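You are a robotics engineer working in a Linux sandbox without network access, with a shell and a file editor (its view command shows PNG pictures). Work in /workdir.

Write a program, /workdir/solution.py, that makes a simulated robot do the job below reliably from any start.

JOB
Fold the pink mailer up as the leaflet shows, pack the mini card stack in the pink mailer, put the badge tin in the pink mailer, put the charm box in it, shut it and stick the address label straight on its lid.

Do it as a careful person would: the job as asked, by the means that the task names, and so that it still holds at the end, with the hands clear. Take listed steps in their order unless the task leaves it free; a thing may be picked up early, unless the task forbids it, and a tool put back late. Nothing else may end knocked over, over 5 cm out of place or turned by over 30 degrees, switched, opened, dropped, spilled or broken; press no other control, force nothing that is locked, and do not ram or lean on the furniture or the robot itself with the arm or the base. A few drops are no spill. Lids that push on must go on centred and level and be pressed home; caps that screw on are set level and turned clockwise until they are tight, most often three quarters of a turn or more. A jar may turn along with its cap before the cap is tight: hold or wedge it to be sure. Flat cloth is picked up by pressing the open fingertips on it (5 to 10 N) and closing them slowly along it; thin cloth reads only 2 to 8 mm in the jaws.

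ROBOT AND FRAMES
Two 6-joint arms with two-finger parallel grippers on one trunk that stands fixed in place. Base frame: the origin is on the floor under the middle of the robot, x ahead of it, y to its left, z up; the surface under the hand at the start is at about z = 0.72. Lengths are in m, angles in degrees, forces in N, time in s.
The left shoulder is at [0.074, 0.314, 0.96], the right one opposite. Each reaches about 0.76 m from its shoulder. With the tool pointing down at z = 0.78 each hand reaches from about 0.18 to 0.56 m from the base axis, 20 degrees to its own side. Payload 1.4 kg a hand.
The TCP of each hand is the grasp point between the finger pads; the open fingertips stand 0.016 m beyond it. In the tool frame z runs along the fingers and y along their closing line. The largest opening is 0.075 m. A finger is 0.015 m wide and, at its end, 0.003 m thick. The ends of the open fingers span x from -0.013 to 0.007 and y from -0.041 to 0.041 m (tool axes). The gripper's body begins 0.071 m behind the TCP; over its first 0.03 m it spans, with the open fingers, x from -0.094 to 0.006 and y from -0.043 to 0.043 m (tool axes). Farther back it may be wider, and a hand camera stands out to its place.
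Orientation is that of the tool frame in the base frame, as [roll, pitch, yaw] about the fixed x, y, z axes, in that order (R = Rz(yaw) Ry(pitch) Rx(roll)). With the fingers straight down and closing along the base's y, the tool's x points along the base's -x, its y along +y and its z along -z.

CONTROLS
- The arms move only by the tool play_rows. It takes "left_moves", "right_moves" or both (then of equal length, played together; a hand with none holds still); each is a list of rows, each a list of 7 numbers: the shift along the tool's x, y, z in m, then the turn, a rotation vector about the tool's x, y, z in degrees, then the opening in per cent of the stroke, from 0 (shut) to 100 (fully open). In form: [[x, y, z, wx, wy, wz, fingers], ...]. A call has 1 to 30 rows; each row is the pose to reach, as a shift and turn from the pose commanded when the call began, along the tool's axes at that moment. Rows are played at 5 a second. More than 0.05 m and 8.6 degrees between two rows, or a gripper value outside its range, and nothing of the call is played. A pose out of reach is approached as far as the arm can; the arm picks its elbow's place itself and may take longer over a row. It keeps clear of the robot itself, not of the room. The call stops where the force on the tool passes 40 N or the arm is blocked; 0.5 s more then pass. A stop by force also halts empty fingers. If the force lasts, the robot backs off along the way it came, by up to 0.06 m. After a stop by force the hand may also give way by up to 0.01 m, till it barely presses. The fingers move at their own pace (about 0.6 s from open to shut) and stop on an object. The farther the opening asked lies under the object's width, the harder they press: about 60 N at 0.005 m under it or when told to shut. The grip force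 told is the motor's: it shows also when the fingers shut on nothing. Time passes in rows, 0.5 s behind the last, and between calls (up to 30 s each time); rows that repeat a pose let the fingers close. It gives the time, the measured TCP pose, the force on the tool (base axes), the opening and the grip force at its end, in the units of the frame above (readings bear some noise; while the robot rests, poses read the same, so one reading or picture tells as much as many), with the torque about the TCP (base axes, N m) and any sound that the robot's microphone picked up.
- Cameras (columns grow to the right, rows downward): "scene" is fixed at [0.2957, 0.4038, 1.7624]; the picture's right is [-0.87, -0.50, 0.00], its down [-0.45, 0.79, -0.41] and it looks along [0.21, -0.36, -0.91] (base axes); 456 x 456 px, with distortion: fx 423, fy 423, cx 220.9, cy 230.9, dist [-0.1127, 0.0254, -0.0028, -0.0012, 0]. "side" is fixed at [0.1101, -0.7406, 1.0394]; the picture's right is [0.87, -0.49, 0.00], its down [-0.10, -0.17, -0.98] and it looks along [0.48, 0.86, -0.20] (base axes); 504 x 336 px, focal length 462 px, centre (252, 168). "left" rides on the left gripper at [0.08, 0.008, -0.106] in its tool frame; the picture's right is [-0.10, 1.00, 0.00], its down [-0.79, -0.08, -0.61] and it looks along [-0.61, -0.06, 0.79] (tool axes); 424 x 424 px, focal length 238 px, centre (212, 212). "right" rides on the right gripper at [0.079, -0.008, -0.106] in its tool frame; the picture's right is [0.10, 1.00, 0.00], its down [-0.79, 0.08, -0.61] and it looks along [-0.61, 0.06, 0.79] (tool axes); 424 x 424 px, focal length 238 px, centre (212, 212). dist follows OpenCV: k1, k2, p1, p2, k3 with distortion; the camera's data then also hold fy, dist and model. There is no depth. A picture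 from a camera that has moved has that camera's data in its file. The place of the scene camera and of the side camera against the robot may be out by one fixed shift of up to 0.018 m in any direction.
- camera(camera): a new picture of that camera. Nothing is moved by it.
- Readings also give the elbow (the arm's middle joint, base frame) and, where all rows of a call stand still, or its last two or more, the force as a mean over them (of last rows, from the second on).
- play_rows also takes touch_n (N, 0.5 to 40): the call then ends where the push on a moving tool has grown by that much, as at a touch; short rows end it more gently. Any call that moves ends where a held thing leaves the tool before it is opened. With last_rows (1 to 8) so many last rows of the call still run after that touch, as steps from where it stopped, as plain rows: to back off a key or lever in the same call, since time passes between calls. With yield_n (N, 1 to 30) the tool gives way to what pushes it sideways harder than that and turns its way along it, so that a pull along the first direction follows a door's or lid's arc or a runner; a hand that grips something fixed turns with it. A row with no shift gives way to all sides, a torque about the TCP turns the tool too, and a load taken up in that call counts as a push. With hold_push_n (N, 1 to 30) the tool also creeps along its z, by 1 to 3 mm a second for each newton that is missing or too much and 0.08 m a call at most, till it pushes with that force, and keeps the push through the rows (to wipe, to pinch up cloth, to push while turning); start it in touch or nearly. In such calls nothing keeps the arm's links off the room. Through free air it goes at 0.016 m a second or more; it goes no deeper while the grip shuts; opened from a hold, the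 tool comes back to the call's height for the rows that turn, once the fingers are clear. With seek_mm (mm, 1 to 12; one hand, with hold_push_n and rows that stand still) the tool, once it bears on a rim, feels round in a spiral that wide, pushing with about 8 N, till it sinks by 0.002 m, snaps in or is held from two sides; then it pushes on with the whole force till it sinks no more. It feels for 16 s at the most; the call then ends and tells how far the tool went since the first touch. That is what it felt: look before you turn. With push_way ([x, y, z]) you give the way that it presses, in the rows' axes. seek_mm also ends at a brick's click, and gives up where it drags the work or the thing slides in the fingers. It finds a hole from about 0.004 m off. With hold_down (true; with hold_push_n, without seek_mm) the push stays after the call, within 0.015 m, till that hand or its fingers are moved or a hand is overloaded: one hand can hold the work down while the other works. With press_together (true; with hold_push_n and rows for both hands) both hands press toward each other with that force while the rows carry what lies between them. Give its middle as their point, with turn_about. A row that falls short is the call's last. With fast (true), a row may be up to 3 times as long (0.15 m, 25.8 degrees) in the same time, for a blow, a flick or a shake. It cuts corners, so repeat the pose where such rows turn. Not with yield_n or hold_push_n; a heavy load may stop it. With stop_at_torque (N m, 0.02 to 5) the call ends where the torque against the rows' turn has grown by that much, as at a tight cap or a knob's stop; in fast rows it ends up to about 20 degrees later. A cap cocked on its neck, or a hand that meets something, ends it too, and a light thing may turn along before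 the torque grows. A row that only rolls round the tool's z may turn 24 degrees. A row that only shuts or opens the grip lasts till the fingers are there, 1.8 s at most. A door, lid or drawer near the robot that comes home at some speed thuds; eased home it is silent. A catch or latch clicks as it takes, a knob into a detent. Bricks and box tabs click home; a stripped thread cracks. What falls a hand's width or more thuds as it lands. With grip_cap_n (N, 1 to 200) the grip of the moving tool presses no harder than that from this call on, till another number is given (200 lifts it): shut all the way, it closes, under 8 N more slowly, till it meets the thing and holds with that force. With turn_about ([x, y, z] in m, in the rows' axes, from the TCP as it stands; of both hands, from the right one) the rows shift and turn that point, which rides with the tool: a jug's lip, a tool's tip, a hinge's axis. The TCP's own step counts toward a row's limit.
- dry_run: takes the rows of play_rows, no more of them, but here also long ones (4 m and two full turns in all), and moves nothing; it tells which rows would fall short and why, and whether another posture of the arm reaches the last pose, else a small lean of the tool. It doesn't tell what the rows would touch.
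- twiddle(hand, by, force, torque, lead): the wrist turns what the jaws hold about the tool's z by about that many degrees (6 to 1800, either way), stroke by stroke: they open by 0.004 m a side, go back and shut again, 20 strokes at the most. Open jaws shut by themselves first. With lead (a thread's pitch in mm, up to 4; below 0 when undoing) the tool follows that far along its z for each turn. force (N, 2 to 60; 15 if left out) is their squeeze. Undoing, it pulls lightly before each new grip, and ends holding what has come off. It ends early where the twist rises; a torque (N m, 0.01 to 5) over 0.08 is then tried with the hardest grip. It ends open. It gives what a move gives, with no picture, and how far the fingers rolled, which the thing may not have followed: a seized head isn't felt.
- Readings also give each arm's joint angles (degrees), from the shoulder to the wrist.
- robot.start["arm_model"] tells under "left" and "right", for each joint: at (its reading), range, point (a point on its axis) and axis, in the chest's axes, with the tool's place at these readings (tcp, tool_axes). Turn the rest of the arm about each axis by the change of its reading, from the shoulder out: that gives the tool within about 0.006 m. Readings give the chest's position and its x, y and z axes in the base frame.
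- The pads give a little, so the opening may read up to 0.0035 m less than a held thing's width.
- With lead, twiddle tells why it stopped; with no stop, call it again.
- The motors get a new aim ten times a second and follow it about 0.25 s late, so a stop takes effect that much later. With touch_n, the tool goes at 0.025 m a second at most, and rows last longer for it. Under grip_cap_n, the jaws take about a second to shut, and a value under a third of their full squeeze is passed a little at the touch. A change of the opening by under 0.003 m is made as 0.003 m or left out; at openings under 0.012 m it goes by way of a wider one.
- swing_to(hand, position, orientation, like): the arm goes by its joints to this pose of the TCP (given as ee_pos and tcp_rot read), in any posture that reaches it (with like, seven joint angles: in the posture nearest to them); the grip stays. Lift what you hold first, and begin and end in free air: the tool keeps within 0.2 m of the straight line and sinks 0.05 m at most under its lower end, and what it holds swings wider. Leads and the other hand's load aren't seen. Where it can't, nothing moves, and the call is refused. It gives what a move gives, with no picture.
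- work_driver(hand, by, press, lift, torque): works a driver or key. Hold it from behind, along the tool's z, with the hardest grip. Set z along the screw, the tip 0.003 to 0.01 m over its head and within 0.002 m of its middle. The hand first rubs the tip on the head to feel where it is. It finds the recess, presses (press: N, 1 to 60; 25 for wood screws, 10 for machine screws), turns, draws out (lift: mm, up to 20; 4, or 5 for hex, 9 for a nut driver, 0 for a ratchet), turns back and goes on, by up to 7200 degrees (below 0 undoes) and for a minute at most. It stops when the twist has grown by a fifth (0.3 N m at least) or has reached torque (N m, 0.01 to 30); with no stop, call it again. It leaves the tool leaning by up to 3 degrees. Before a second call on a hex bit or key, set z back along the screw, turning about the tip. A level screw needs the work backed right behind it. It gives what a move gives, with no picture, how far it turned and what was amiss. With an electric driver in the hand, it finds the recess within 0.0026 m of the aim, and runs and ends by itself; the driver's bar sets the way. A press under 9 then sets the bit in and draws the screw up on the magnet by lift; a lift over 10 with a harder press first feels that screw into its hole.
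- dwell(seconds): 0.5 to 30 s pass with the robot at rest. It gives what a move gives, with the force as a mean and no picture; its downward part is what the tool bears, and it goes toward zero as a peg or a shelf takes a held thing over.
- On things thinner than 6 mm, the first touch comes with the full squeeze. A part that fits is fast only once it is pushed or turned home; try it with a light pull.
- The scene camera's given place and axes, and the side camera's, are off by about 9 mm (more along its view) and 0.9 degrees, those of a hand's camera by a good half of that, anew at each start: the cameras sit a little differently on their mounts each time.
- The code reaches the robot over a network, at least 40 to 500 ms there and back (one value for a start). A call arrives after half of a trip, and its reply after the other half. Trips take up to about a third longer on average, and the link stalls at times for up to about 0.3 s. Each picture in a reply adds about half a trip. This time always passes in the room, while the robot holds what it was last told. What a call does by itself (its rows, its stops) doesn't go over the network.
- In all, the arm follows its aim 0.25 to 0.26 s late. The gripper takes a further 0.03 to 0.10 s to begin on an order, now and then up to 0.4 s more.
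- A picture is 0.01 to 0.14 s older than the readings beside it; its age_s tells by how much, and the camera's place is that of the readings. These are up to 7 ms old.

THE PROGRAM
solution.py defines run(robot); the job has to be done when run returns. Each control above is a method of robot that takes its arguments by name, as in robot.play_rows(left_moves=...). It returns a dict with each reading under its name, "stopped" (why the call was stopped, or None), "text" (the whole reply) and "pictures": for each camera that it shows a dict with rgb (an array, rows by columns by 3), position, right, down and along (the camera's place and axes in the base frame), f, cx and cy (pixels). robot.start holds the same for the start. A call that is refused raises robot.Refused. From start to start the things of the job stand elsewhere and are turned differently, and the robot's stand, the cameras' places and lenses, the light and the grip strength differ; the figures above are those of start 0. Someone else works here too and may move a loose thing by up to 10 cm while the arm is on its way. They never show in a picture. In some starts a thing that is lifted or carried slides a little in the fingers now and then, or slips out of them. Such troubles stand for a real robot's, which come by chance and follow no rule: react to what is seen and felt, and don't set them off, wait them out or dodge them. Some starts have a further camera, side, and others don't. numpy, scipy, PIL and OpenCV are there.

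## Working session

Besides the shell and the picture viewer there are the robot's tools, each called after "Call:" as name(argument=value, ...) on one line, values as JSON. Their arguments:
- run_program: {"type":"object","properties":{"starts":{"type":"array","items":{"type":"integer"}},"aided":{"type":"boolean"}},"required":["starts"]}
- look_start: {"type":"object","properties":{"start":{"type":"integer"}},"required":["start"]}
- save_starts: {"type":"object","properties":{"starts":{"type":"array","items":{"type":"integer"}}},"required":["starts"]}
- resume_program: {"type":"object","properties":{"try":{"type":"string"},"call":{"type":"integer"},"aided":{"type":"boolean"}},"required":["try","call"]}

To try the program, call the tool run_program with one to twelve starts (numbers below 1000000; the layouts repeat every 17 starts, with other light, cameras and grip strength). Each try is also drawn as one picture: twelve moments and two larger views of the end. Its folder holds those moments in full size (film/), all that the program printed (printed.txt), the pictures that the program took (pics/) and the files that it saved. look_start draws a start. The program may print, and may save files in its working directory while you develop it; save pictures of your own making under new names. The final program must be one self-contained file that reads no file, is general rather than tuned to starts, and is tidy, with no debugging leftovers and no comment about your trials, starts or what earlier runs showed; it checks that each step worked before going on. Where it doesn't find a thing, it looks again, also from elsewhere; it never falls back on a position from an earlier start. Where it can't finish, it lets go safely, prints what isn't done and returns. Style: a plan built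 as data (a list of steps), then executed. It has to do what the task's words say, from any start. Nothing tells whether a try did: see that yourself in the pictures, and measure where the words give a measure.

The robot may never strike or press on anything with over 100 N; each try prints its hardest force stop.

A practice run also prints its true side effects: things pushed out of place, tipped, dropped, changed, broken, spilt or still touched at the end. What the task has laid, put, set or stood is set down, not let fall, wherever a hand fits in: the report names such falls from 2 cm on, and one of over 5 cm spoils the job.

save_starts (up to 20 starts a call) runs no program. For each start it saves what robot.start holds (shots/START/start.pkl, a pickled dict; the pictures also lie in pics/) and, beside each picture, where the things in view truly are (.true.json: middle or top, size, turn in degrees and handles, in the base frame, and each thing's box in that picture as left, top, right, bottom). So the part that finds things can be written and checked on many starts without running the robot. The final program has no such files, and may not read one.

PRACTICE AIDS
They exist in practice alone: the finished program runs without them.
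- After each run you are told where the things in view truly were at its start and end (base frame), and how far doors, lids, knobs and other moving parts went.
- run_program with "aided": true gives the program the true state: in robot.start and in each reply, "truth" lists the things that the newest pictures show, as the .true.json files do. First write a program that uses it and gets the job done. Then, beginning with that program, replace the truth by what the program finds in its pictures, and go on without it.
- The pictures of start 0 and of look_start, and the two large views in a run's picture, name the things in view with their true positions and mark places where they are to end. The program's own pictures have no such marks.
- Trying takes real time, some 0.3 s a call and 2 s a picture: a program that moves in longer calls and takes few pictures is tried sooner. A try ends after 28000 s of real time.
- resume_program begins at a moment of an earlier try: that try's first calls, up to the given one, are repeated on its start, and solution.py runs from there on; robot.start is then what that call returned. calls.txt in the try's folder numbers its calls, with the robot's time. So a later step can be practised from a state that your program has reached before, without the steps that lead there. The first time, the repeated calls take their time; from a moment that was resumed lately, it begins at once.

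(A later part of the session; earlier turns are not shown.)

```bash
cd /workdir; wc -l src/*.py dev/*.py; cat src/f_fold.py
```

```text
   209 src/a_geom.py
   157 src/b_arm.py
   293 src/c_cell.py
   401 src/d_see.py
   107 src/e_things.py
   727 src/f_fold.py
   239 src/g_pack.py
   110 src/h_label.py
   120 src/k_plan.py
   147 src/x_dev.py
     4 src/y1.py
     3 src/y2.py
    39 src/y3.py
     8 src/y4.py
     1 dev/arm.py
    56 dev/c1.py
    13 dev/c2.py
    15 dev/c3.py
    46 dev/c4.py
    32 dev/c5.py
    14 dev/c6.py
     8 dev/c7.py
    26 dev/c8.py
    10 dev/ck.py
    24 dev/d1.py
    34 dev/d2.py
    24 dev/e1.py
    40 dev/e10.py
    23 dev/e11.py
    40 dev/e12.py
    34 dev/e13.py
    13 dev/e14.py
    20 dev/e2.py
    18 dev/e3.py
    19 dev/e4.py
    36 dev/e5.py
    44 dev/e6.py
    23 dev/e7.py
    44 dev/e8.py
    36 dev/e9.py
     6 dev/ed.py
     9 dev/f1.py
    13 dev/f2.py
    13 dev/f3.py
     3 dev/f4.py
   629 dev/f_fold_047.py
   637 dev/f_fold_050.py
   660 dev/f_fold_051.py
   579 dev/f_fold_plough.py
    19 dev/g1.py
    15 dev/g2.py
    11 dev/g3.py
    34 dev/kin.py
    67 dev/lib0.py
    14 dev/lib1.py
    35 dev/lib2.py
     4 dev/lib3.py
    20 dev/lk.py
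    11 dev/loc.py
    16 dev/loc2.py
    16 dev/m1.py
     3 dev/mk.py
     4 dev/mk2.py
    17 dev/p1.py
    23 dev/p2.py
    21 dev/plan.py
    26 dev/r2.py
    13 dev/rl.py
     9 dev/s1.py
    29 dev/s2.py
    11 dev/s3.py
    13 dev/see.py
   275 dev/sim.py
     9 dev/t1.py
     9 dev/t2.py
    41 dev/t3.py
    18 dev/t4.py
    26 dev/t5.py
    16 dev/t6.py
    31 dev/t7.py
     9 dev/t8.py
    12 dev/t9.py
    20 dev/top.py
    10 dev/wl.py
  6713 total
# ---------------------------------------------------------------- folding

Work = namedtuple("Work", "effort side stages pin mailer")
EASY, HARD = 35.0, 90.0
ASKEW, SQUARE = flat_pose(395, -65, 30), flat_pose(400, -50, 4)


def settled(angle, seconds=0.0):
    """The angle that a crease springs back to after it was held at this one."""
    return max(angle - 7, 0) * (0.63 - 0.13 * np.exp(-seconds / 12))


def resistance(panel, angle, rest):
    """The moment that it takes to fold a panel to an angle from the one that it rests at."""
    outline = PANELS[panel].outline
    return np.ptp(outline[outline[:, 0] == 0, 1]) * np.clip((angle - rest) / (0.6 * rest + 10), 0, 1.05)


def chain(side, outer=0.0, top=0.0, inner=0.0):
    """Hinge angles of a side's outer wall, wall top and inner wall."""
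    return {f"{SIDE[side]} outer wall": outer, f"{SIDE[side]} wall top": top, f"{SIDE[side]} inner wall": inner}


def fingertip(finger=0, opening=0.0):
    """The end of one finger (+1 or -1 along the closing line) or of both, in the tool's frame."""
    return FINGERTIP + vec(0, finger * (opening / 2 + 1.5), 0)


def touching(attitudes, frame, panel, out, along, edge):
    """Poses in which the shut fingers lie against a panel's outer face with their tips at a spot, and how far off the face these are.

    Fingers that meet the panel's free edge first do so as far from their tips as the spot lies from that edge.
    """
    if edge:
        axis = attitudes[:, :3, 2] @ frame[:3, :3]
        slant = np.clip(atan(-axis[:, 2], -axis[:, 0]), 0, 90) * (axis[:, 2] < 0)
        out = out + (PANELS[panel].outline[:, 0].max() - out) * (1 - cos(slant)) + 4 * sin(slant)
    poses = placed(attitudes, (frame @ shift(out, along))[..., :3, 3])
    centres, radii = gripper_balls(0, 0)
    own = BEHIND_TIP[:len(radii)] < 65
    local = apply(inv(frame) @ poses, centres[own])
    offs = np.where(beside(panel, local) < radii[own], radii[own] + local[..., 2], 0).clip(0)
    off, webs = offs.max(-1), centres[own, 0] < -10
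    return shift(*np.outer(-frame[:3, 2], off + CARD / 2)) @ poses, np.where(offs[:, webs].max(-1) > offs[:, ~webs].max(-1), np.inf, off)


def skimming(attitudes, point, finger=0, opening=0.0):
    """Poses with a fingertip over this point and the finger's lowest part at its height."""
    poses = placed(attitudes, point, fingertip(finger, opening))
    centres, radii = gripper_balls(opening, 0)
    end = (BEHIND_TIP[:len(radii)] < 12) & (finger * centres[:, 1] >= 0)
    return shift(z=point[2] - (apply(poses, centres[end])[..., 2] - radii[end]).min(-1)) @ poses


def aside(mailer, side, poses):
    """A cost that keeps a hand's body on its own side of the mailer."""
    return np.maximum(200 - side * apply(inv(mailer.pose) @ poses, vec(-30, 0, -130))[..., 1], 0) / 100


def lying(mailer):
    return {name: frame for name, frame in mailer.frames().items() if frame[2, 2] > cos(4) and frame[2, 3] < TABLE + 12}


def off_card(mailer, poses):
    """An infinite cost for poses in which the fingertips are not well on a panel that lies on the table."""
    off = np.min([beside(name, apply(inv(frame) @ poses, FINGERTIP)) for name, frame in lying(mailer).items()], axis=0)
    return np.where(off > -6, np.inf, 0)


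def pinning(mailer, spots, force):
    """A stage in which the shut fingers pin the card to the table at one of some spots, given in the mailer's frame."""
    attitudes = flat_pose(0, 0, heading_of(mailer.pose), 0) @ ATTITUDES[-ATTITUDES[:, 2, 2] > cos(50)]
    down = np.concatenate([skimming(attitudes, apply(mailer.pose, vec(*spot, CARD))) for spot in spots])
    return Stage(down, 0, mailer, tuple(lying(mailer)), off_card(mailer, down) + 8 * (1 + down[:, 2, 2]), wrench(-force * UP), ALONE)


def pinning_base(mailer, spots, force=20.0):
    """Like `pinning`, but the nearer to the middle of the base, the better."""
    pin = pinning(mailer, spots, force)
    return pin._replace(cost=pin.cost + ((apply(inv(mailer.pose) @ pin.poses, FINGERTIP)[:, :2] / (16, 28)) ** 2).sum(1))


def gripping(frame, out, along, tilt, flip):
    """Poses that grip a panel with the fingertips at a spot, from its free edge, turned by `tilt` in its plane."""
    return frame @ shift(out, along) @ turn(2, tilt) @ turn(1, -90) @ turn(2, 90 * flip) @ shift(*-FINGERTIP)


def gripping_front(mailer, side, force=16.0):
    """A stage in which the fingers keep the front wall upright and press the mailer down by it."""
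    along, tilt, flip = grid(-side * vec(-30, 26, 40, 54), range(-60, 61, 10), (1, -1))
    state = mailer.folded({"front wall": 88})
    return Stage(gripping(state.frames()["front wall"], 42, along, tilt, flip), 44, state, ("front wall",),
                 (tilt / 40) ** 2 + (along / 30) ** 2, wrench(-force * UP), ALONE)


def meeting(mailer, pin):
    """The poses of a hold, moved along with the panel that it is on to where that stands."""
    panel = (*pin.touches, "base")[0]
    return mailer.frames()[panel] @ inv(pin.mailer.frames()[panel]) @ pin.poses


def standoff(mailer, pin):
    """Where a hand sets out from to hold the mailer."""
    return meeting(mailer, pin) @ shift(z=-70 if pin.opening else -60)


def holding(cell, side, pin, work):
    """Of the ways in which a hand can hold the mailer, one that leaves room for the other hand's coming work."""
    pin = pin._replace(cost=pin.cost + 3 * aside(cell.mailer, side, pin.poses))
    stages = [pin, Stage(standoff(cell.mailer, pin), pin.opening, cell.mailer, other=ALONE)]
    stages += [pin._replace(poses=stage.mailer.pose @ inv(pin.mailer.pose) @ pin.poses, mailer=stage.mailer, other=posture(cell, -side, stage))
               for stage in work[::-1]]
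    return cell.choose(side, stages)[0]


def posture(cell, side, stage):
    return cell.arms[side].solve(stage.poses)[0], stage.opening, stage.force


def plan_work(cell, side, stages, alike=0, pins=None):
    """Choose one hand's way through some stages and, if it is to do so, how the other hand holds the mailer meanwhile."""
    stages, pin = [stage._replace(other=ALONE) for stage in stages], None
    for _ in range(2):
        way = picks(stages, cell.thread(side, stages, alike))
        effort = cell.effort
        if pins is None:
            break
        pin = holding(cell, -side, pins, way)
        effort += cell.effort
        if cell.effort < 16:
            break
        stages = [stage._replace(other=posture(cell, -side, pin)) for stage in stages]
    return Work(effort, side, way, pin, cell.mailer)


def easiest(planner, options):
    """Some work, planned with whichever of these options makes it easiest; None if none makes it possible."""
    works = []
    for option in options:
        with suppress(Trouble):
            works.append(planner(option))
        if works and works[-1].effort < EASY:
            break
    return min(works, key=lambda work: work.effort, default=None)


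def following(cell, stages, planned):
    """Stages moved along with the mailer, which stood at `planned` when they were made."""
    motion = cell.mailer.pose @ inv(planned.pose)
    if np.linalg.norm(apply(motion, planned.pose[:3, 3]) - planned.pose[:3, 3]) > 20 or abs(heading_of(motion)) > 8:
        raise Trouble("the mailer has moved")
    return [stage._replace(poses=motion @ stage.poses, mailer=stage.mailer.folded({}, motion @ stage.mailer.pose)) for stage in stages]


def hold(cell, side, stage):
    """Come down on the mailer along the fingers, shut them and stay pressed on it."""
    cell.travel(side, standoff(cell.mailer, stage), stage.opening)
    look(cell, side)
    met, down = meeting(cell.mailer, stage), following(cell, [stage], stage.mailer)[0]
    rows = cell.track(side, [Way(shift(z=8) @ met)], 12)
    rows += cell.track(side, [Way(met)] + [Way(None, 0)] * 4 * bool(stage.opening) + [Way(down.poses), Way(None, None, stage.force)], 4, rows)
    cell.play({side: rows})
    cell.mailer = cell.mailer.folded({panel: stage.mailer.angles[panel] for panel in stage.touches[:1]})


def lift_off(cell, side, opening=None, distance=60):
    """Take the push away, open the fingers and back off, as nearly along them as there is room."""
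    arm = cell.arms[side]
    if opening:
        cell.move(side, Way(None), Way(None, opening), rest=1, grip_cap_n=200)
    swerves = np.stack(grid((0, -0.4, 0.4), (0, -0.4, 0.4), (0, 0.6, 3)), 1)
    ways, cost = distance * unit(swerves - arm.target[:3, 2]), np.minimum(np.linalg.norm(swerves, axis=1), 1) * 8
    for share in (0.2, 0.5, 1):
        joints, room = arm.solve(shift(*share * ways.T) @ arm.target)
        short = np.minimum([room - 3, *cell.margins(side, joints, Stage(None, arm.grip, cell.mailer)).values()], 0)
        cost += (short ** 2).sum(0) / 4 + 1000 * (room < 0)
    cell.move(side, Way(None), Way(shift(*ways[cost.argmin()]) @ arm.target), pace=15)


def reach(cell, work):
    """Bring a hand to the start of its work; gives the stages, fitted to where the mailer is then seen."""
    cell.travel(work.side, following(cell, work.stages, work.mailer)[0].poses, work.stages[0].opening)
    look(cell, work.side)
    return following(cell, work.stages, work.mailer)


def begin(cell, work):
    """Like `reach`, after the other hand has taken hold of the mailer or has made room."""
    cell.park(work.side if work.pin else -work.side)
    if work.pin:
        hold(cell, -work.side, work.pin)
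    return reach(cell, work)


def review(cell, side, *choices):
    """See from above, with a hand's camera, what some work has come to; the other hand makes room unless it holds the mailer."""
    if not cell.arms[-side].force.any():
        cell.park(-side)
    try:
        cell.travel(side, overlooking(cell, side, apply(cell.mailer.pose, vec(0, 0, 50)), (230, 270, 310), cell.mailer.pose[:3, :3] @ vec(0.25, 0, -1)))
    except Trouble:
        cell.park(side)
        side = None
    look(cell, side, choices)


def between(start, goal, share):
    """A pose on the table part of the way from one to another."""
    return flat_pose(*(start + (goal - start) * share)[:2, 3], heading_of(start) + wrap(heading_of(goal) - heading_of(start)) * share)


def remoteness(start, goal):
    """How far one pose on the table is from another, counting a degree as three millimetres."""
    return np.linalg.norm(np.r_[(goal - start)[:2, 3], 3 * wrap(heading_of(goal) - heading_of(start))])


def drawn(mailer, spot, goal):
    """How near to a goal one pull at a spot brings the flat mailer; off its middle, a pull also turns it."""
    lever = np.subtract(spot, (53, 0))
    spin = vec(-lever[1], lever[0]) / (lever @ lever + 21000)
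    rates = np.vstack([np.eye(2) + np.outer((spot[1], -spot[0]), spin), 3 * np.degrees(spin)])
    wanted = inv(mailer.pose) @ goal
    pull = np.linalg.lstsq(rates, np.r_[wanted[:2, 3], 3 * heading_of(wanted)], rcond=None)[0]
    return mailer.pose @ flat_pose(*rates @ pull * (1, 1, 1 / 3) * min(1, 70 / np.linalg.norm(pull)), z=0)


def dragging(mailer, spot, goal):
    """Stages in which the shut fingertips press on the card and draw it along; they slip on it by most of its way."""
    pull = apply(inv(mailer.pose) @ goal, vec(*spot, 0)) - vec(*spot, 0)
    down = pinning(mailer, [spot - 0.4 * pull[:2]], 4.0)
    way, stages = mailer.pose[:3, :3] @ (1.8 * pull + 6 * unit(pull)), []
    for share in (0, 0.5, 1):
        state, poses = mailer.folded({}, between(mailer.pose, goal, share)), shift(*share * way) @ down.poses
        stages.append(down._replace(poses=poses, mailer=state, cost=3 * down.cost + (off_card(state, poses) if share == 1 else 0)))
    above = [stage._replace(poses=shift(z=height) @ stage.poses, force=FREE, cost=0.0)
             for stage, height in ((stages[0], 60), (stages[0], 8), (stages[0], 0), (stages[-1], 60))]
    return above[:3] + stages + above[3:]


def towing(mailer, goal):
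    """Stages in which the fingers take the standing front wall and carry the mailer by it."""
    along, tilt, flip = grid((-40, -25, 25, 40), range(-45, 46, 15), (1, -1))
    stages = []
    for share, out, opening, lift in ((0, 95, 40, 0), (0, 40, 40, 0), (0, 40, 0, 0), (0, 40, 0, 3), (0.5, 40, 0, 3), (1, 40, 0, 3),
                                      (1, 40, 0, 0), (1, 40, 40, 0), (1, 95, 40, 0)):
        state = mailer.folded({}, between(mailer.pose, goal, share))
        poses = shift(z=lift) @ gripping(state.frames()["front wall"], out, along, tilt, flip)
        stages.append(Stage(poses, opening, state, ("front wall",), (tilt / 45) ** 2 + (along / 40) ** 2 / 3))
    return stages


def next_stroke(cell, goal):
    """The work that brings the mailer nearest to a goal in one go; None if there is none that brings it much nearer."""
    mailer, far = cell.mailer, remoteness(cell.mailer.pose, goal)
    if mailer.angles["front wall"] > 55:
        strokes = [(None, between(mailer.pose, goal, share * min(1, 200 / far))) for share in (1, 0.6, 0.3)]
    else:
        spots = [(0, 0), (83, 0), (165, 0), (235, 0)] + [(0, side * y) for side in SIDE for y in (60, 120, 180)]
        strokes = [(spot, between(mailer.pose, drawn(mailer, spot, goal), share)) for spot in spots for share in (1, 0.6)]
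    crowded = crowding(cell, mailer)
    left = [remoteness(aim, goal) + max(crowding(cell, mailer.folded({}, aim)) - crowded - 25, 0) / 4 for _, aim in strokes]
    best, least = None, far - 8
    for remains, (spot, aim) in sorted(zip(left, strokes), key=lambda pair: pair[0]):
< truncated lines 350-520 >
...ork = begin(cell, arranged(cell, lambda side: plan_work(cell, side, paging(cell.mailer, side, top), 3, pinning_base(cell.mailer, spots, 22)), [side]))
    cell.follow(side, work[:3], pace=7)
    cell.trace("at", side, SIDE[side])
    cell.move(side, Way(None, 0), rest=1, grip_cap_n=200)
    cell.trace("grip", side, "scene")
    cell.follow(side, work[3:9], pace=14)
    cell.trace("turn", side, "scene")
    cell.follow(side, work[9:16], pace=12)
    cell.wait(15)
    cell.trace("flat", side, "scene")
    cell.follow(side, work[16:], pace=12)
    cell.trace("back", side, "scene")
    cell.mailer = work[-1].mailer
    lift_off(cell, side, 50)
    lift_off(cell, -side)
    review(cell, side, span(wall, 0, 90))


def swinging(mailer, top):
    """Stages in which the fingers grip the front wall from its top edge and swing it up, pressing the mailer down by it."""
    wall, rest = "front wall", mailer.angles["front wall"]
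    along, tilt, flip = grid((-68, -50, -32, 32, 50, 68), range(-70, 71, 10), (1, -1))
    start = max(rest, 36)

    def stage(angle, opening=0.0, force=4.0):
        state = mailer.folded({wall: angle})
        poses = gripping(state.frames()[wall], 44, along, tilt, flip)
        return Stage(poses, opening, state, (wall, "left front ear", "right front ear"), (tilt / 60) ** 2 + (along / 60) ** 2, wrench(-force * UP))

    around = stage(start, 30 + 1.1 * (start - rest), 0)._replace(mailer=mailer)
    return [around._replace(poses=around.poses @ shift(z=-55)), around] + [stage(angle) for angle in np.linspace(start, top, 9)]


def swing_front_wall(cell, top=105, seconds=6):
    planned = arranged(cell, lambda side: plan_work(cell, side, swinging(cell.mailer, top), 10), (RIGHT, LEFT))
    side, work = planned.side, begin(cell, planned)
    cell.follow(side, work[:2], pace=6)
    cell.trace("at", side, SIDE[side])
    cell.move(side, Way(None, 0), rest=1, grip_cap_n=200)
    cell.trace("grip", side, "scene")
    cell.follow(side, work[2:], pace=9)
    cell.trace("turn", side, "scene")
    back, rest = eased(cell, work[2:], "front wall", seconds)
    cell.follow(side, back, pace=12)
    cell.mailer = cell.mailer.folded({"front wall": rest})
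    lift_off(cell, side, 34)
    review(cell, side, span("front wall", 0, 90))


def pushing(state, side, panel, spot, rest, lengthwise=0.0, edge=False, attitudes=ATTITUDES):
    """A stage in which the shut fingers push a panel round from its outer face, and with a force toward its hinge."""
    frame = state.frames()[panel]
    poses, off = touching(flat_pose(0, 0, heading_of(state.pose), 0) @ attitudes, frame, panel, *spot, edge)
    force = frame[:3, :3] @ vec(-lengthwise, 0, resistance(panel, state.angles[panel], rest) / spot[0])
    return Stage(poses, 0, state, (), np.where(off > 17, np.inf, (off / 7) ** 2 + aside(state, side, poses)), wrench(force))


def straddling(state, point, toward, lean, opening, touches, nods, finger=1):
    """A stage with the leading (1) or the trailing (-1) fingertip at a point; the hand may nod about the line through both."""
    nod, flip = grid(nods, (90, -90))
    poses = shift(*point) @ turn(2, heading_of(state.pose) + toward) @ turn(1, -lean) @ shift(-finger * opening / 2, 0, 5 * np.abs(sin(nod))) @ turn(0, nod) @ attitude(flip)
    return Stage(poses @ shift(*-FINGERTIP), opening, state, touches, (nod / 40) ** 2)


def coming_up(mailer, stage, away):
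    """Two stages that bring the fingers in beside where they begin to push."""
    return [Stage(shift(*away) @ stage.poses @ shift(z=-back), 0, mailer) for back in (60, 0)]


def from_side(side, towards, leans):
    """Closely spaced attitudes, in which a hand finds a way under a low panel."""
    fin, toward, lean = grid(range(-50, 31, 8), towards, leans)
    return attitude(side * fin, -side * toward, lean)


def carrying_over(mailer, side, end, top, weights=()):
    """Stages in which the shut fingers get behind the front or the back wall and carry it over the base.

    Toward the end the lid may lean on the hand that holds the base.
    """
    wall = f"{END[end]} wall"
    rest, stages = mailer.angles[wall], []
    path = [(angle, 0) for angle in np.linspace(rest + 2, top, max(int((top - rest) / 13) + 1, 2))]
    for angle, weight in path + [(top + weight / 2, weight) for weight in weights]:
        state = mailer.folded({wall: angle, "lid": mailer.angles["lid"] - max(angle - 122, 0) * (end == BACK)})
        if end == FRONT:
            spot = 49, -side * np.interp(angle, (45, 90), (60, 34))
            push = pushing(state, side, wall, spot, rest, np.interp(angle, (45, 70), (1.5, 0)), True)
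        else:
            attitudes = from_side(side, range(105, 156, 5), range(42, 78, 5)) if angle < 80 else ATTITUDES
            push = pushing(state, side, wall, (np.interp(angle, (70, 110), (56, 48)), side * 60), rest, attitudes=attitudes)
        down = weight * unit(state.frames()[wall][:3, 2] - UP)
        stages.append(push._replace(force=push.force + wrench(down), cost=push.cost + 2 * (weight - push.poses[:, :3, 2] @ down)))
    return coming_up(mailer, stages[0], 16 * end * mailer.pose[:3, 0]) + stages


def chain_angles(mailer, side):
    return [mailer.angles[name] for name in chain(side)]


def raising(mailer, side):
    """Stages in which the shut fingers get under a side's flat walls, while the mailer is lifted, and push them up."""
    outer, _, inner = chain(side)
    push = []
    for angle in np.linspace(25, 86, 6):
        state = mailer.folded({outer: angle})
        force = wrench(state.frames()[outer][:3, 2] * resistance(outer, angle, 0) / 112)
        attitudes = from_side(side, range(35, 91, 5), range(54, 83, 4)) if angle < 30 else ATTITUDES
        push.append(pushing(state, side, inner, (42, side * 22), 0, attitudes=attitudes)._replace(force=force))
    lifted = mailer.folded({}, shift(z=LIFT) @ mailer.pose)
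    return [Stage(push[0].poses @ shift(z=-60), 0, mailer), Stage(push[0].poses, 0, lifted)] + push


def raise_side(cell, side):
    outer, _, inner = chain(side)
    work, holder = on_side(cell, side, raising, 2), cell.arms[-side]
    down, wall = Way(holder.target, None, holder.force), cell.mailer.frames()["front wall"]
    cell.move(-side, Way(None), Way(shift(z=LIFT) @ wall @ turn(1, 12) @ inv(wall) @ down.pose), pace=8)
    cell.trace("lifted", -side, SIDE[side])
    cell.follow(side, work[:2], pace=9)
    cell.trace("under", side, "scene")
    rows = cell.track(-side, [Way(shift(z=10) @ down.pose)], 8)
    cell.play({-side: rows + cell.track(-side, [Way(down.pose), down], 4, rows)})
    cell.trace("down", -side, "scene")
    cell.follow(side, work[2:], pace=9)
    cell.trace("up", side, "scene")
    back, rest = eased(cell, work[2:], outer, 4)
    cell.follow(side, back, pace=12)
    cell.mailer = cell.mailer.folded({outer: rest})
    lift_off(cell, side)
    review(cell, side, span(outer, 0, 70))


LIFT = 75.0
ROLL = ((10, 9, 28, 36, 28, 2.5, 0.5), (35, 9, 28, 36, 28, 2, 2), (60, 9, 27, 35, 16, 1.5, 3), (85, 9, 25, 28, 0, 1.5, 4),
        (100, 16, 26, 20, 0, 1.5, 4), (100, 38, 36, 9, 0, 1, 1), (99, 57, 48, -2, 0, 0, 0), (70, 110, 48, -6, 0, 0, -1))
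SQUEEZE = 60


def rolling(mailer, side):
    """Stages in which one finger pushes a side's inner wall over the ears, the other gets behind the outer wall, and both pinch.

    The pinch lies deep and draws upward, as the inner wall has to rise for its tab to pass over the base.
    Then the shut fingers press on the wall top, to send the tab down its slot.
    """
    outer, top, inner = chain(side)
    raised, tipped, bent = chain_angles(mailer, side)
    fresh = np.interp(tipped + bent, (25, 60), (1, 0))
    touches, nods = carried_by(outer) + [f"{SIDE[side]} {end} ear" for end in END.values()], range(-52, 53, 4)

    def stage(tip, bend, out, lean, slack, inward, down, angle=90):
        state = mailer.folded(chain(side, angle, max(tip, tipped), max(bend, bent)))
        point = state.point(inner, out, side * 20, -CARD / 2)
        height, _, gap = apply(inv(state.frames()[outer]), point)
        behind = (gap + CARD / 2) / sin(angle + lean) + (WALL_HEIGHT - height) * max(-sin(lean), 0)
        poses = straddling(state, point, -side * 90, lean, behind + slack * fresh, touches, nods)
        return poses._replace(force=wrench(-side * inward * mailer.pose[:3, 1] - down * UP))

    def press(height, opening, force=0.0):
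        state = mailer.folded(chain(side, 90, 80, 100))
        poses = straddling(state, state.point(top, 6, side * 10, -CARD / 2) + height * UP, -side * 90, 0, opening, touches, nods, 0)
        return poses._replace(force=wrench(-force * UP))

    push = [stage(0, 0, np.interp(angle + tipped + bent, (40, 85), (50, 28)), 38, slack, 1.5 * share, 0, angle)
            for share, slack in ((0, 12), (0.35, 12), (0.7, 12), (1, 26)) for angle in [raised + share * (89 - raised)]]
    clear = shift(*-16 * fresh * mailer.frames()[inner][:3, 2]) @ push[0].poses
    return ([Stage(clear @ shift(z=-back), push[0].opening + 26 * (1 - fresh), mailer) for back in (50, 0)]
            + push + [stage(*values) for values in ROLL] + [press(12, 24), press(12, 0), press(0, 0), press(0, 0, 20)])


def on_side(cell, side, stages, alike):
    """Begin some work on one side of the mailer, with the other hand on the front wall; that may be there already."""
    def planner(side):
        pin = gripping_front(cell.mailer, side)
        return plan_work(cell, side, stages(pin.mailer, side), alike, pin)

    if cell.arms[-side].force.any():
        with suppress(Trouble):
            work = stages(cell.mailer, side)
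            work = picks(work, cell.thread(side, work, alike))
            return reach(cell, Work(cell.effort, side, work, None, cell.mailer))
        lift_off(cell, -side, 34)
    return begin(cell, arranged(cell, planner, [side]))


def straightening(mailer, side):
    return carrying_over(mailer, side, BACK, 91)


def straighten_back(cell, side):
    """Push the back wall upright: while it leans, its ears stand too high for the wall tops."""
    cell.mailer = cell.mailer.folded({"back wall": min(cell.mailer.angles["back wall"], 82)})
    work = on_side(cell, side, straightening, 2)
    cell.follow(side, work[:2], pace=9)
    cell.follow(side, work[2:], pace=6, rest=3)
    cell.trace("upright", side, "scene")
    cell.follow(side, [stage._replace(force=FREE) for stage in work[-2::-1]], pace=9)
    cell.mailer = cell.mailer.folded({"back wall": 86})


def roll_in(cell, side):
    work, arm = on_side(cell, side, rolling, 2), cell.arms[side]
    *push, pinch = ways_of(work[2:-4])
    clicks = cell.clicks
    cell.follow(side, work[:2], pace=9)
    cell.trace("in", side, SIDE[side])
    cell.insist(side, *push[:4], pace=8)
    cell.trace("roll", side, "scene")
    for way in push[4:]:
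        cell.insist(side, way, pace=4, grip_cap_n=200)
        cell.trace("roll", side, "scene")
    tips = apply(pinch.pose, FINGERTIP)
    for lean, lift in ((0, 0), (-9, 3), (7, 3), (-9, 5), (7, 5)):
        rocked = about(tips, pose_of(np.r_[0, 0, 0, -side * lean * cell.mailer.pose[:3, 0]])) @ pinch.pose
        cell.insist(side, Way(rocked, 0, pinch.force + wrench(lift * UP)), pace=4, rest=4, grip_cap_n=SQUEEZE)
        cell.trace("pinch", side, "scene")
        if arm.width < 4 * CARD:
            break
    cell.insist(side, Way(None), rest=2, grip_cap_n=200)
    doubled = arm.width < 4 * CARD
    off = (inv(cell.mailer.pose) @ shift(*apply(arm.pose, FINGERTIP)))[1, 3] - side * EAR_HINGE
    cell.move(side, Way(None, 24), rest=2)
    cell.trace("open %.1f" % off, side, SIDE[side])
    cell.mailer = cell.mailer.folded(chain(side, 90, 90, 90) if doubled else chain(side, 54, 58, 40))
    for aside in (0, -2, 2) if doubled else ():
        above, *press = [way._replace(pose=shift(*(off + aside) * cell.mailer.pose[:3, 1]) @ way.pose) for way in ways_of(work[-4:])]
        cell.move(side, *[above] * (not aside), press[0], pace=8, rest=2)
        cell.move(side, *press[1:], pace=4, rest=4)
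        cell.trace("press", side, "scene")
        if cell.clicks > clicks:
            break
    lift_off(cell, side)
    lift_off(cell, -side, 34)
    review(cell, side, *walls_in_doubt(side))


def walls_in_doubt(side):
    outer, top, inner = chain(side)
    return [[chain(side, 90, 90, 90)] + [chain(side, *angles) for angles in zip(*grid(range(0, 71, 5), (0, 30), (0, 35, 72)))],
            span(outer, 0, 90), span(inner, 0, 100)]


def stepwise(cell, side, stages, **options):
    if not STEP: return cell.follow(side, stages, **options)
    for stage in stages:
        cell.follow(side, [stage], **options); cell.trace("F%.1f" % np.linalg.norm(stage.force[:3]), side, "scene")


STEP = 0


def carry_over(cell, end, top, weights, seconds):
    wall = f"{END[end]} wall"
    spots = vec((12, 20), (12, 42), (24, 25), (24, 48), (33, 52)) if end == BACK else vec((24, 48), (22, 72), (22, 102))
    planned = arranged(cell, lambda side: plan_work(cell, side, carrying_over(cell.mailer, side, end, top, weights), 2,
                                                    pinning_base(cell.mailer, spots * (-end, -side))), (end, -end))
    side, work = planned.side, begin(cell, planned)
    cell.follow(side, work[:2], pace=9)
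    cell.trace("in", side)
    cell.follow(side, work[2:-len(weights)], pace=8)
    cell.trace("over", side, "scene")
    for stage in work[-len(weights):]:
        cell.follow(side, [stage], pace=8)
        cell.trace("bear", side, "scene")
    back, rest = eased(cell, work, wall, seconds)
    cell.trace("held", side, "scene")
    cell.follow(side, back, pace=12)
    cell.mailer = cell.mailer.folded({wall: rest})
    lift_off(cell, side)
    lift_off(cell, -side)
    review(cell, side, span(wall, 40, 100))


def turning_in(mailer, side, flap, spot, top):
    """Stages in which the shut fingers push an ear or a wing round toward the inside."""
    rest = mailer.angles[flap]
    push = [pushing(mailer.folded({flap: angle}), side, flap, spot, rest) for angle in np.linspace(rest + 2, top, int((top - rest) / 16) + 2)]
    return coming_up(mailer, push[0], -14 * mailer.frames()[flap][:3, 2] + 4 * UP) + push


def fold_ear(cell, side, end, top=153, seconds=8):
    ear, spots = f"{SIDE[side]} {END[end]} ear", [(x, -side * y) for x in (-16, 0, 16) for y in (15, 42)]
    work = begin(cell, arranged(cell, lambda side: plan_work(cell, side, turning_in(cell.mailer, side, ear, (34, -side * end * 17), top), 2,
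                                                             pinning_base(cell.mailer, spots, 22)), [side]))
    cell.follow(side, work[:2], pace=9)
    cell.trace("in", side, SIDE[side])
    stepwise(cell, side, work[2:], pace=9)
    back, rest = eased(cell, work, ear, seconds)
    cell.trace("held", side, "scene")
    cell.follow(side, back, pace=12)
    cell.mailer = cell.mailer.folded({ear: rest})
    lift_off(cell, side)
    lift_off(cell, -side)
    review(cell, side, span(f"{END[end]} wall", 60, 95), span(ear, 0, 110))
```

```bash
cd /workdir; sed -n 255,432p src/f_fold.py
```

```text
    if mailer.angles["front wall"] > 55:
        strokes = [(None, between(mailer.pose, goal, share * min(1, 200 / far))) for share in (1, 0.6, 0.3)]
    else:
        spots = [(0, 0), (83, 0), (165, 0), (235, 0)] + [(0, side * y) for side in SIDE for y in (60, 120, 180)]
        strokes = [(spot, between(mailer.pose, drawn(mailer, spot, goal), share)) for spot in spots for share in (1, 0.6)]
    crowded = crowding(cell, mailer)
    left = [remoteness(aim, goal) + max(crowding(cell, mailer.folded({}, aim)) - crowded - 25, 0) / 4 for _, aim in strokes]
    best, least = None, far - 8
    for remains, (spot, aim) in sorted(zip(left, strokes), key=lambda pair: pair[0]):
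        for side in SIDE if remains < least else ():
            with suppress(Trouble):
                stages = dragging(mailer, spot, aim) if spot else towing(mailer, aim)
                work = plan_work(cell, side, stages, len(stages) - 1)
                cost = remains + work.effort / 3 + np.linalg.norm((cell.arms[side].target - work.stages[0].poses)[:3, 3]) / 100
                best, least = (work, cost) if cost < least else (best, least)
    return best


def slide(cell, goal):
    """Bring the mailer as near to a place on the table as the hands can, stroke by stroke."""
    for _ in range(10):
        say("   slide", round(remoteness(cell.mailer.pose, goal)), six_of(inv(goal) @ cell.mailer.pose)[[0, 1, 5]])
        work = remoteness(cell.mailer.pose, goal) > 20 and next_stroke(cell, goal)
        if not work:
            return
        stages = begin(cell, work)
        rows = cell.track(work.side, ways_of(stages[1:2]), 12)
        rows += cell.track(work.side, ways_of(stages[2:4]), 4, rows)
        rows += cell.track(work.side, ways_of(stages[4:]), 10, rows)
        cell.play({work.side: rows})
        cell.mailer = stages[-1].mailer
        look(cell, work.side, moved=40)


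def crowding(cell, mailer):
    """A cost for the mailer's being too near other things, or over the table's edge."""
    corners = np.concatenate([apply(frame, np.c_[outline, np.zeros(len(outline))]) for name, frame in mailer.frames().items()
                              for ends in [PANELS[name].outline] for outline in (ends, (ends + np.roll(ends, 1, 0)) / 2)])
    gaps = [block.distance(corners).min() - (35 if name == "address label" else 15) for name, block in cell.blocks.items()]
    worked = [mailer.point(name, 70, 0) for name in ("front wall", "left inner wall", "right inner wall")]
    gaps.append(apply(inv(cell.places["table's edge"]), worked)[:, 0].min() - 10)
    return (np.minimum(gaps, 0) ** 2).sum() / 4


def good_places(cell, best):
    """Places that the mailer has room in, those first that are nearest to the best one and to where it is."""
    poses = flat_pose(*grid(range(325, 446, 15), range(-230, 91, 20), range(-20, 41, 5)))
    costs = np.array([(remoteness(best, pose) / 25) ** 2 + remoteness(cell.mailer.pose, pose) / 40
                      + crowding(cell, cell.mailer.folded({}, pose)) for pose in poses])
    chosen = []
    for i in np.argsort(costs):
        if costs[i] < costs.min() + 45 and all(remoteness(pose, poses[i]) > 32 for pose in chosen):
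            chosen.append(poses[i])
    return chosen


def bring_to(cell, station):
    cell.station = station
    slide(cell, good_places(cell, station)[0])


def arranged(cell, planner, sides):
    """Some work, planned; if the arms cannot do it well where the mailer stands, it is first slid to where they can."""
    mailer, work = cell.mailer, easiest(planner, sides)
    best, least = None, work.effort - EASY if work else np.inf
    for pose in good_places(cell, cell.station)[:40] if least > HARD - EASY else ():
        cell.mailer = mailer.folded({}, pose)
        elsewhere = easiest(planner, sides)
        if elsewhere and elsewhere.effort < least:
            best, least = pose, elsewhere.effort
        if least < EASY:
            break
    cell.mailer = mailer
    if best is not None:
        slide(cell, best)
        work = easiest(planner, sides)
    if work is None:
        raise Trouble("the arms cannot get at the work")
    return work


def eased(cell, work, hinge, seconds):
    """Keep a panel at the end of its way for a while; gives the stages that let it spring back, and where it will rest."""
    cell.wait(seconds)
    rest = settled(work[-1].mailer.angles[hinge], seconds + 2)
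    back = [(stage, stage.mailer.angles[hinge]) for stage in work[-2::-1] if stage.mailer.angles[hinge] > rest - 14]
    return [stage._replace(force=stage.force * np.clip((angle - rest) / (angle - settled(angle)), 0, 1)) for stage, angle in back], rest


def prying(mailer, panel, alongs, pin, rock=32, dip=2):
    """Stages in which one finger pins the card behind a crease while the other grips the panel's edge and takes it up."""
    reach, start = PANELS[panel].outline[:, 0].max(), mailer.angles[panel]
    hinge = mailer.folded({panel: 0}).frames()[panel]
    fin, along, nod = grid((90, -90), alongs, range(-40, 41, 10))
    behind = min(OPEN - reach - 1, 16)

    def stage(tilt, gripped=False, height=0.0, force=pin, share=1.0):
        angle = start + max(tilt, 0) * (1 + behind / reach) * gripped
        width = reach * cos(angle - tilt) + behind * cos(tilt) - 3 if gripped else OPEN
        pivot = hinge @ shift(-behind, along, CARD / 2 + height)
        poses = pivot @ turn(1, -tilt) @ shift(width / 2 + 3, 0, 6 * np.abs(sin(nod))) @ turn(0, nod) @ attitude(fin) @ shift(*-FINGERTIP)
        load = wrench(-force * UP, share * (pivot[:, :3, 3] - apply(poses, FINGERTIP)))
        return Stage(poses, reach * cos(start) - 7 if gripped else OPEN, mailer.folded({panel: angle}), (panel, PANELS[panel].parent),
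                     np.abs(nod) / 30, load)

    return ([stage(-2, height=height, force=0) for height in (45, 18, 0)] + [stage(-2, share=0), stage(-dip, True, share=0.6)]
            + [stage(tilt, True) for tilt in (rock / 2, rock)] + [stage(rock), stage(rock / 2, height=25, force=0)])


def level(cell, side, stage):
    """Press both open fingertips down; tells how the planned poses must be moved to lie as the fingers found the work."""
    arm, correction = cell.arms[side], np.eye(4)
    ends = [fingertip(finger, stage.opening) for finger in (1, -1)]
    for _ in range(2):
        cell.move(side, Way(correction @ stage.poses, None, stage.force), pace=4)
        planned = apply(stage.poses, ends)
        rise = apply(arm.pose, ends)[:, 2] - planned[:, 2]
        line = planned[0] - planned[1]
        tilt = unit(np.cross(line, UP)) * atan(rise[0] - rise[1], np.linalg.norm(line))
        correction = shift(z=rise.mean()) @ about(planned.mean(0), pose_of(np.r_[0, 0, 0, tilt]))
        say("   level", rise)
    return correction


def pry(cell, panel, sides, alongs, least, squeeze, pin, rock=34, pace=9, tries=6):
    """Pry a flat panel up, again and again, until it stays open by an angle."""
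    side = arranged(cell, lambda side: plan_work(cell, side, prying(cell.mailer, panel, alongs, pin, rock), 8), sides).side
    cell.park(-side)
    variant = cell.thread(side, prying(cell.mailer, panel, alongs, pin, rock), 8)
    cell.travel(side, picks(prying(cell.mailer, panel, alongs, pin, rock), variant)[0].poses, OPEN)
    before, dip = 0, 2
    for attempt in range(tries + 1):
        cell.follow(side, picks(prying(cell.mailer, panel, alongs, pin, rock), variant)[1:2], pace=12)
        look(cell, side, [span(panel, 0, 35)] * (attempt > 0))
        if cell.mailer.angles[panel] >= least or attempt == tries:
            break
        if attempt and cell.mailer.angles[panel] < before + 3:
            pin, squeeze, dip = min(pin + 3, 22), min(squeeze + 3, 15), min(dip + 1, 4)
        before = cell.mailer.angles[panel]
        work = picks(prying(cell.mailer, panel, alongs, pin, rock, dip), variant)
        cell.follow(side, work[2:3], pace=5)
        correction = level(cell, side, work[3])
        work = [stage._replace(poses=correction @ stage.poses) for stage in work]
        cell.follow(side, work[3:4], pace=5)
        cell.move(side, Way(None, work[4].opening, work[4].force), pace=9, grip_cap_n=squeeze)
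        cell.trace("in %.0f %.0f" % (work[4].opening, squeeze), side)
        cell.follow(side, work[5:7], pace=pace, fast=pace > 9, rest=1)
        cell.trace("up", side, SIDE[side])
        cell.follow(side, work[7:8], pace=3, grip_cap_n=200)
        cell.follow(side, work[8:], pace=12)
    cell.follow(side, picks(prying(cell.mailer, panel, alongs, pin, rock), variant)[:1], pace=15)


def paging(mailer, side, top):
    """Stages that take the lid by a wing and turn it over like a page; the card may swivel in the fingers.

    On the way back the wing is bent outward, so that it will not stand in the side wall's way.
    """
    wall, wing = "back wall", f"{SIDE[side]} lid wing"
    tilt, bend, flip = grid(range(-50, 51, 10), range(0, 50, 8), (1, -1))
    start, ajar = mailer.angles[wall], mailer.angles[wing]

    def stage(angle, opening=0.0, least=0.0):
        state = mailer.folded({wall: angle, "lid": 0, wing: least})
        poses = gripping(state.frames()["lid"] @ PANELS[wing].hinge @ turn(1, -bend - least), 28, -side * 52, side * tilt, flip)
        return Stage(poses, opening, state, (wing, "lid"), (bend / (4 if least else 25)) ** 2 + (tilt / 50) ** 2)

    taken = stage(start, 24)._replace(mailer=mailer)
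    entry = placed(taken.poses, mailer.point(wing, 60, -side * 56) + vec(0, 0, max(20 - ajar, 0) / 3))
    return ([taken._replace(poses=shift(z=30) @ entry, touches=()), taken._replace(poses=entry), taken]
            + [stage(angle, 0, -FLATTEN * np.interp(angle, (96, top), (0, 1))) for angle in np.linspace(start, top, 13)]
            + [stage(angle, 0, -FLATTEN * share) for angle, share in ((106, 0.75), (86, 0.5), (66, 0.2))])


FLATTEN = 30


def raise_back_wall(cell, side, top=128):
```

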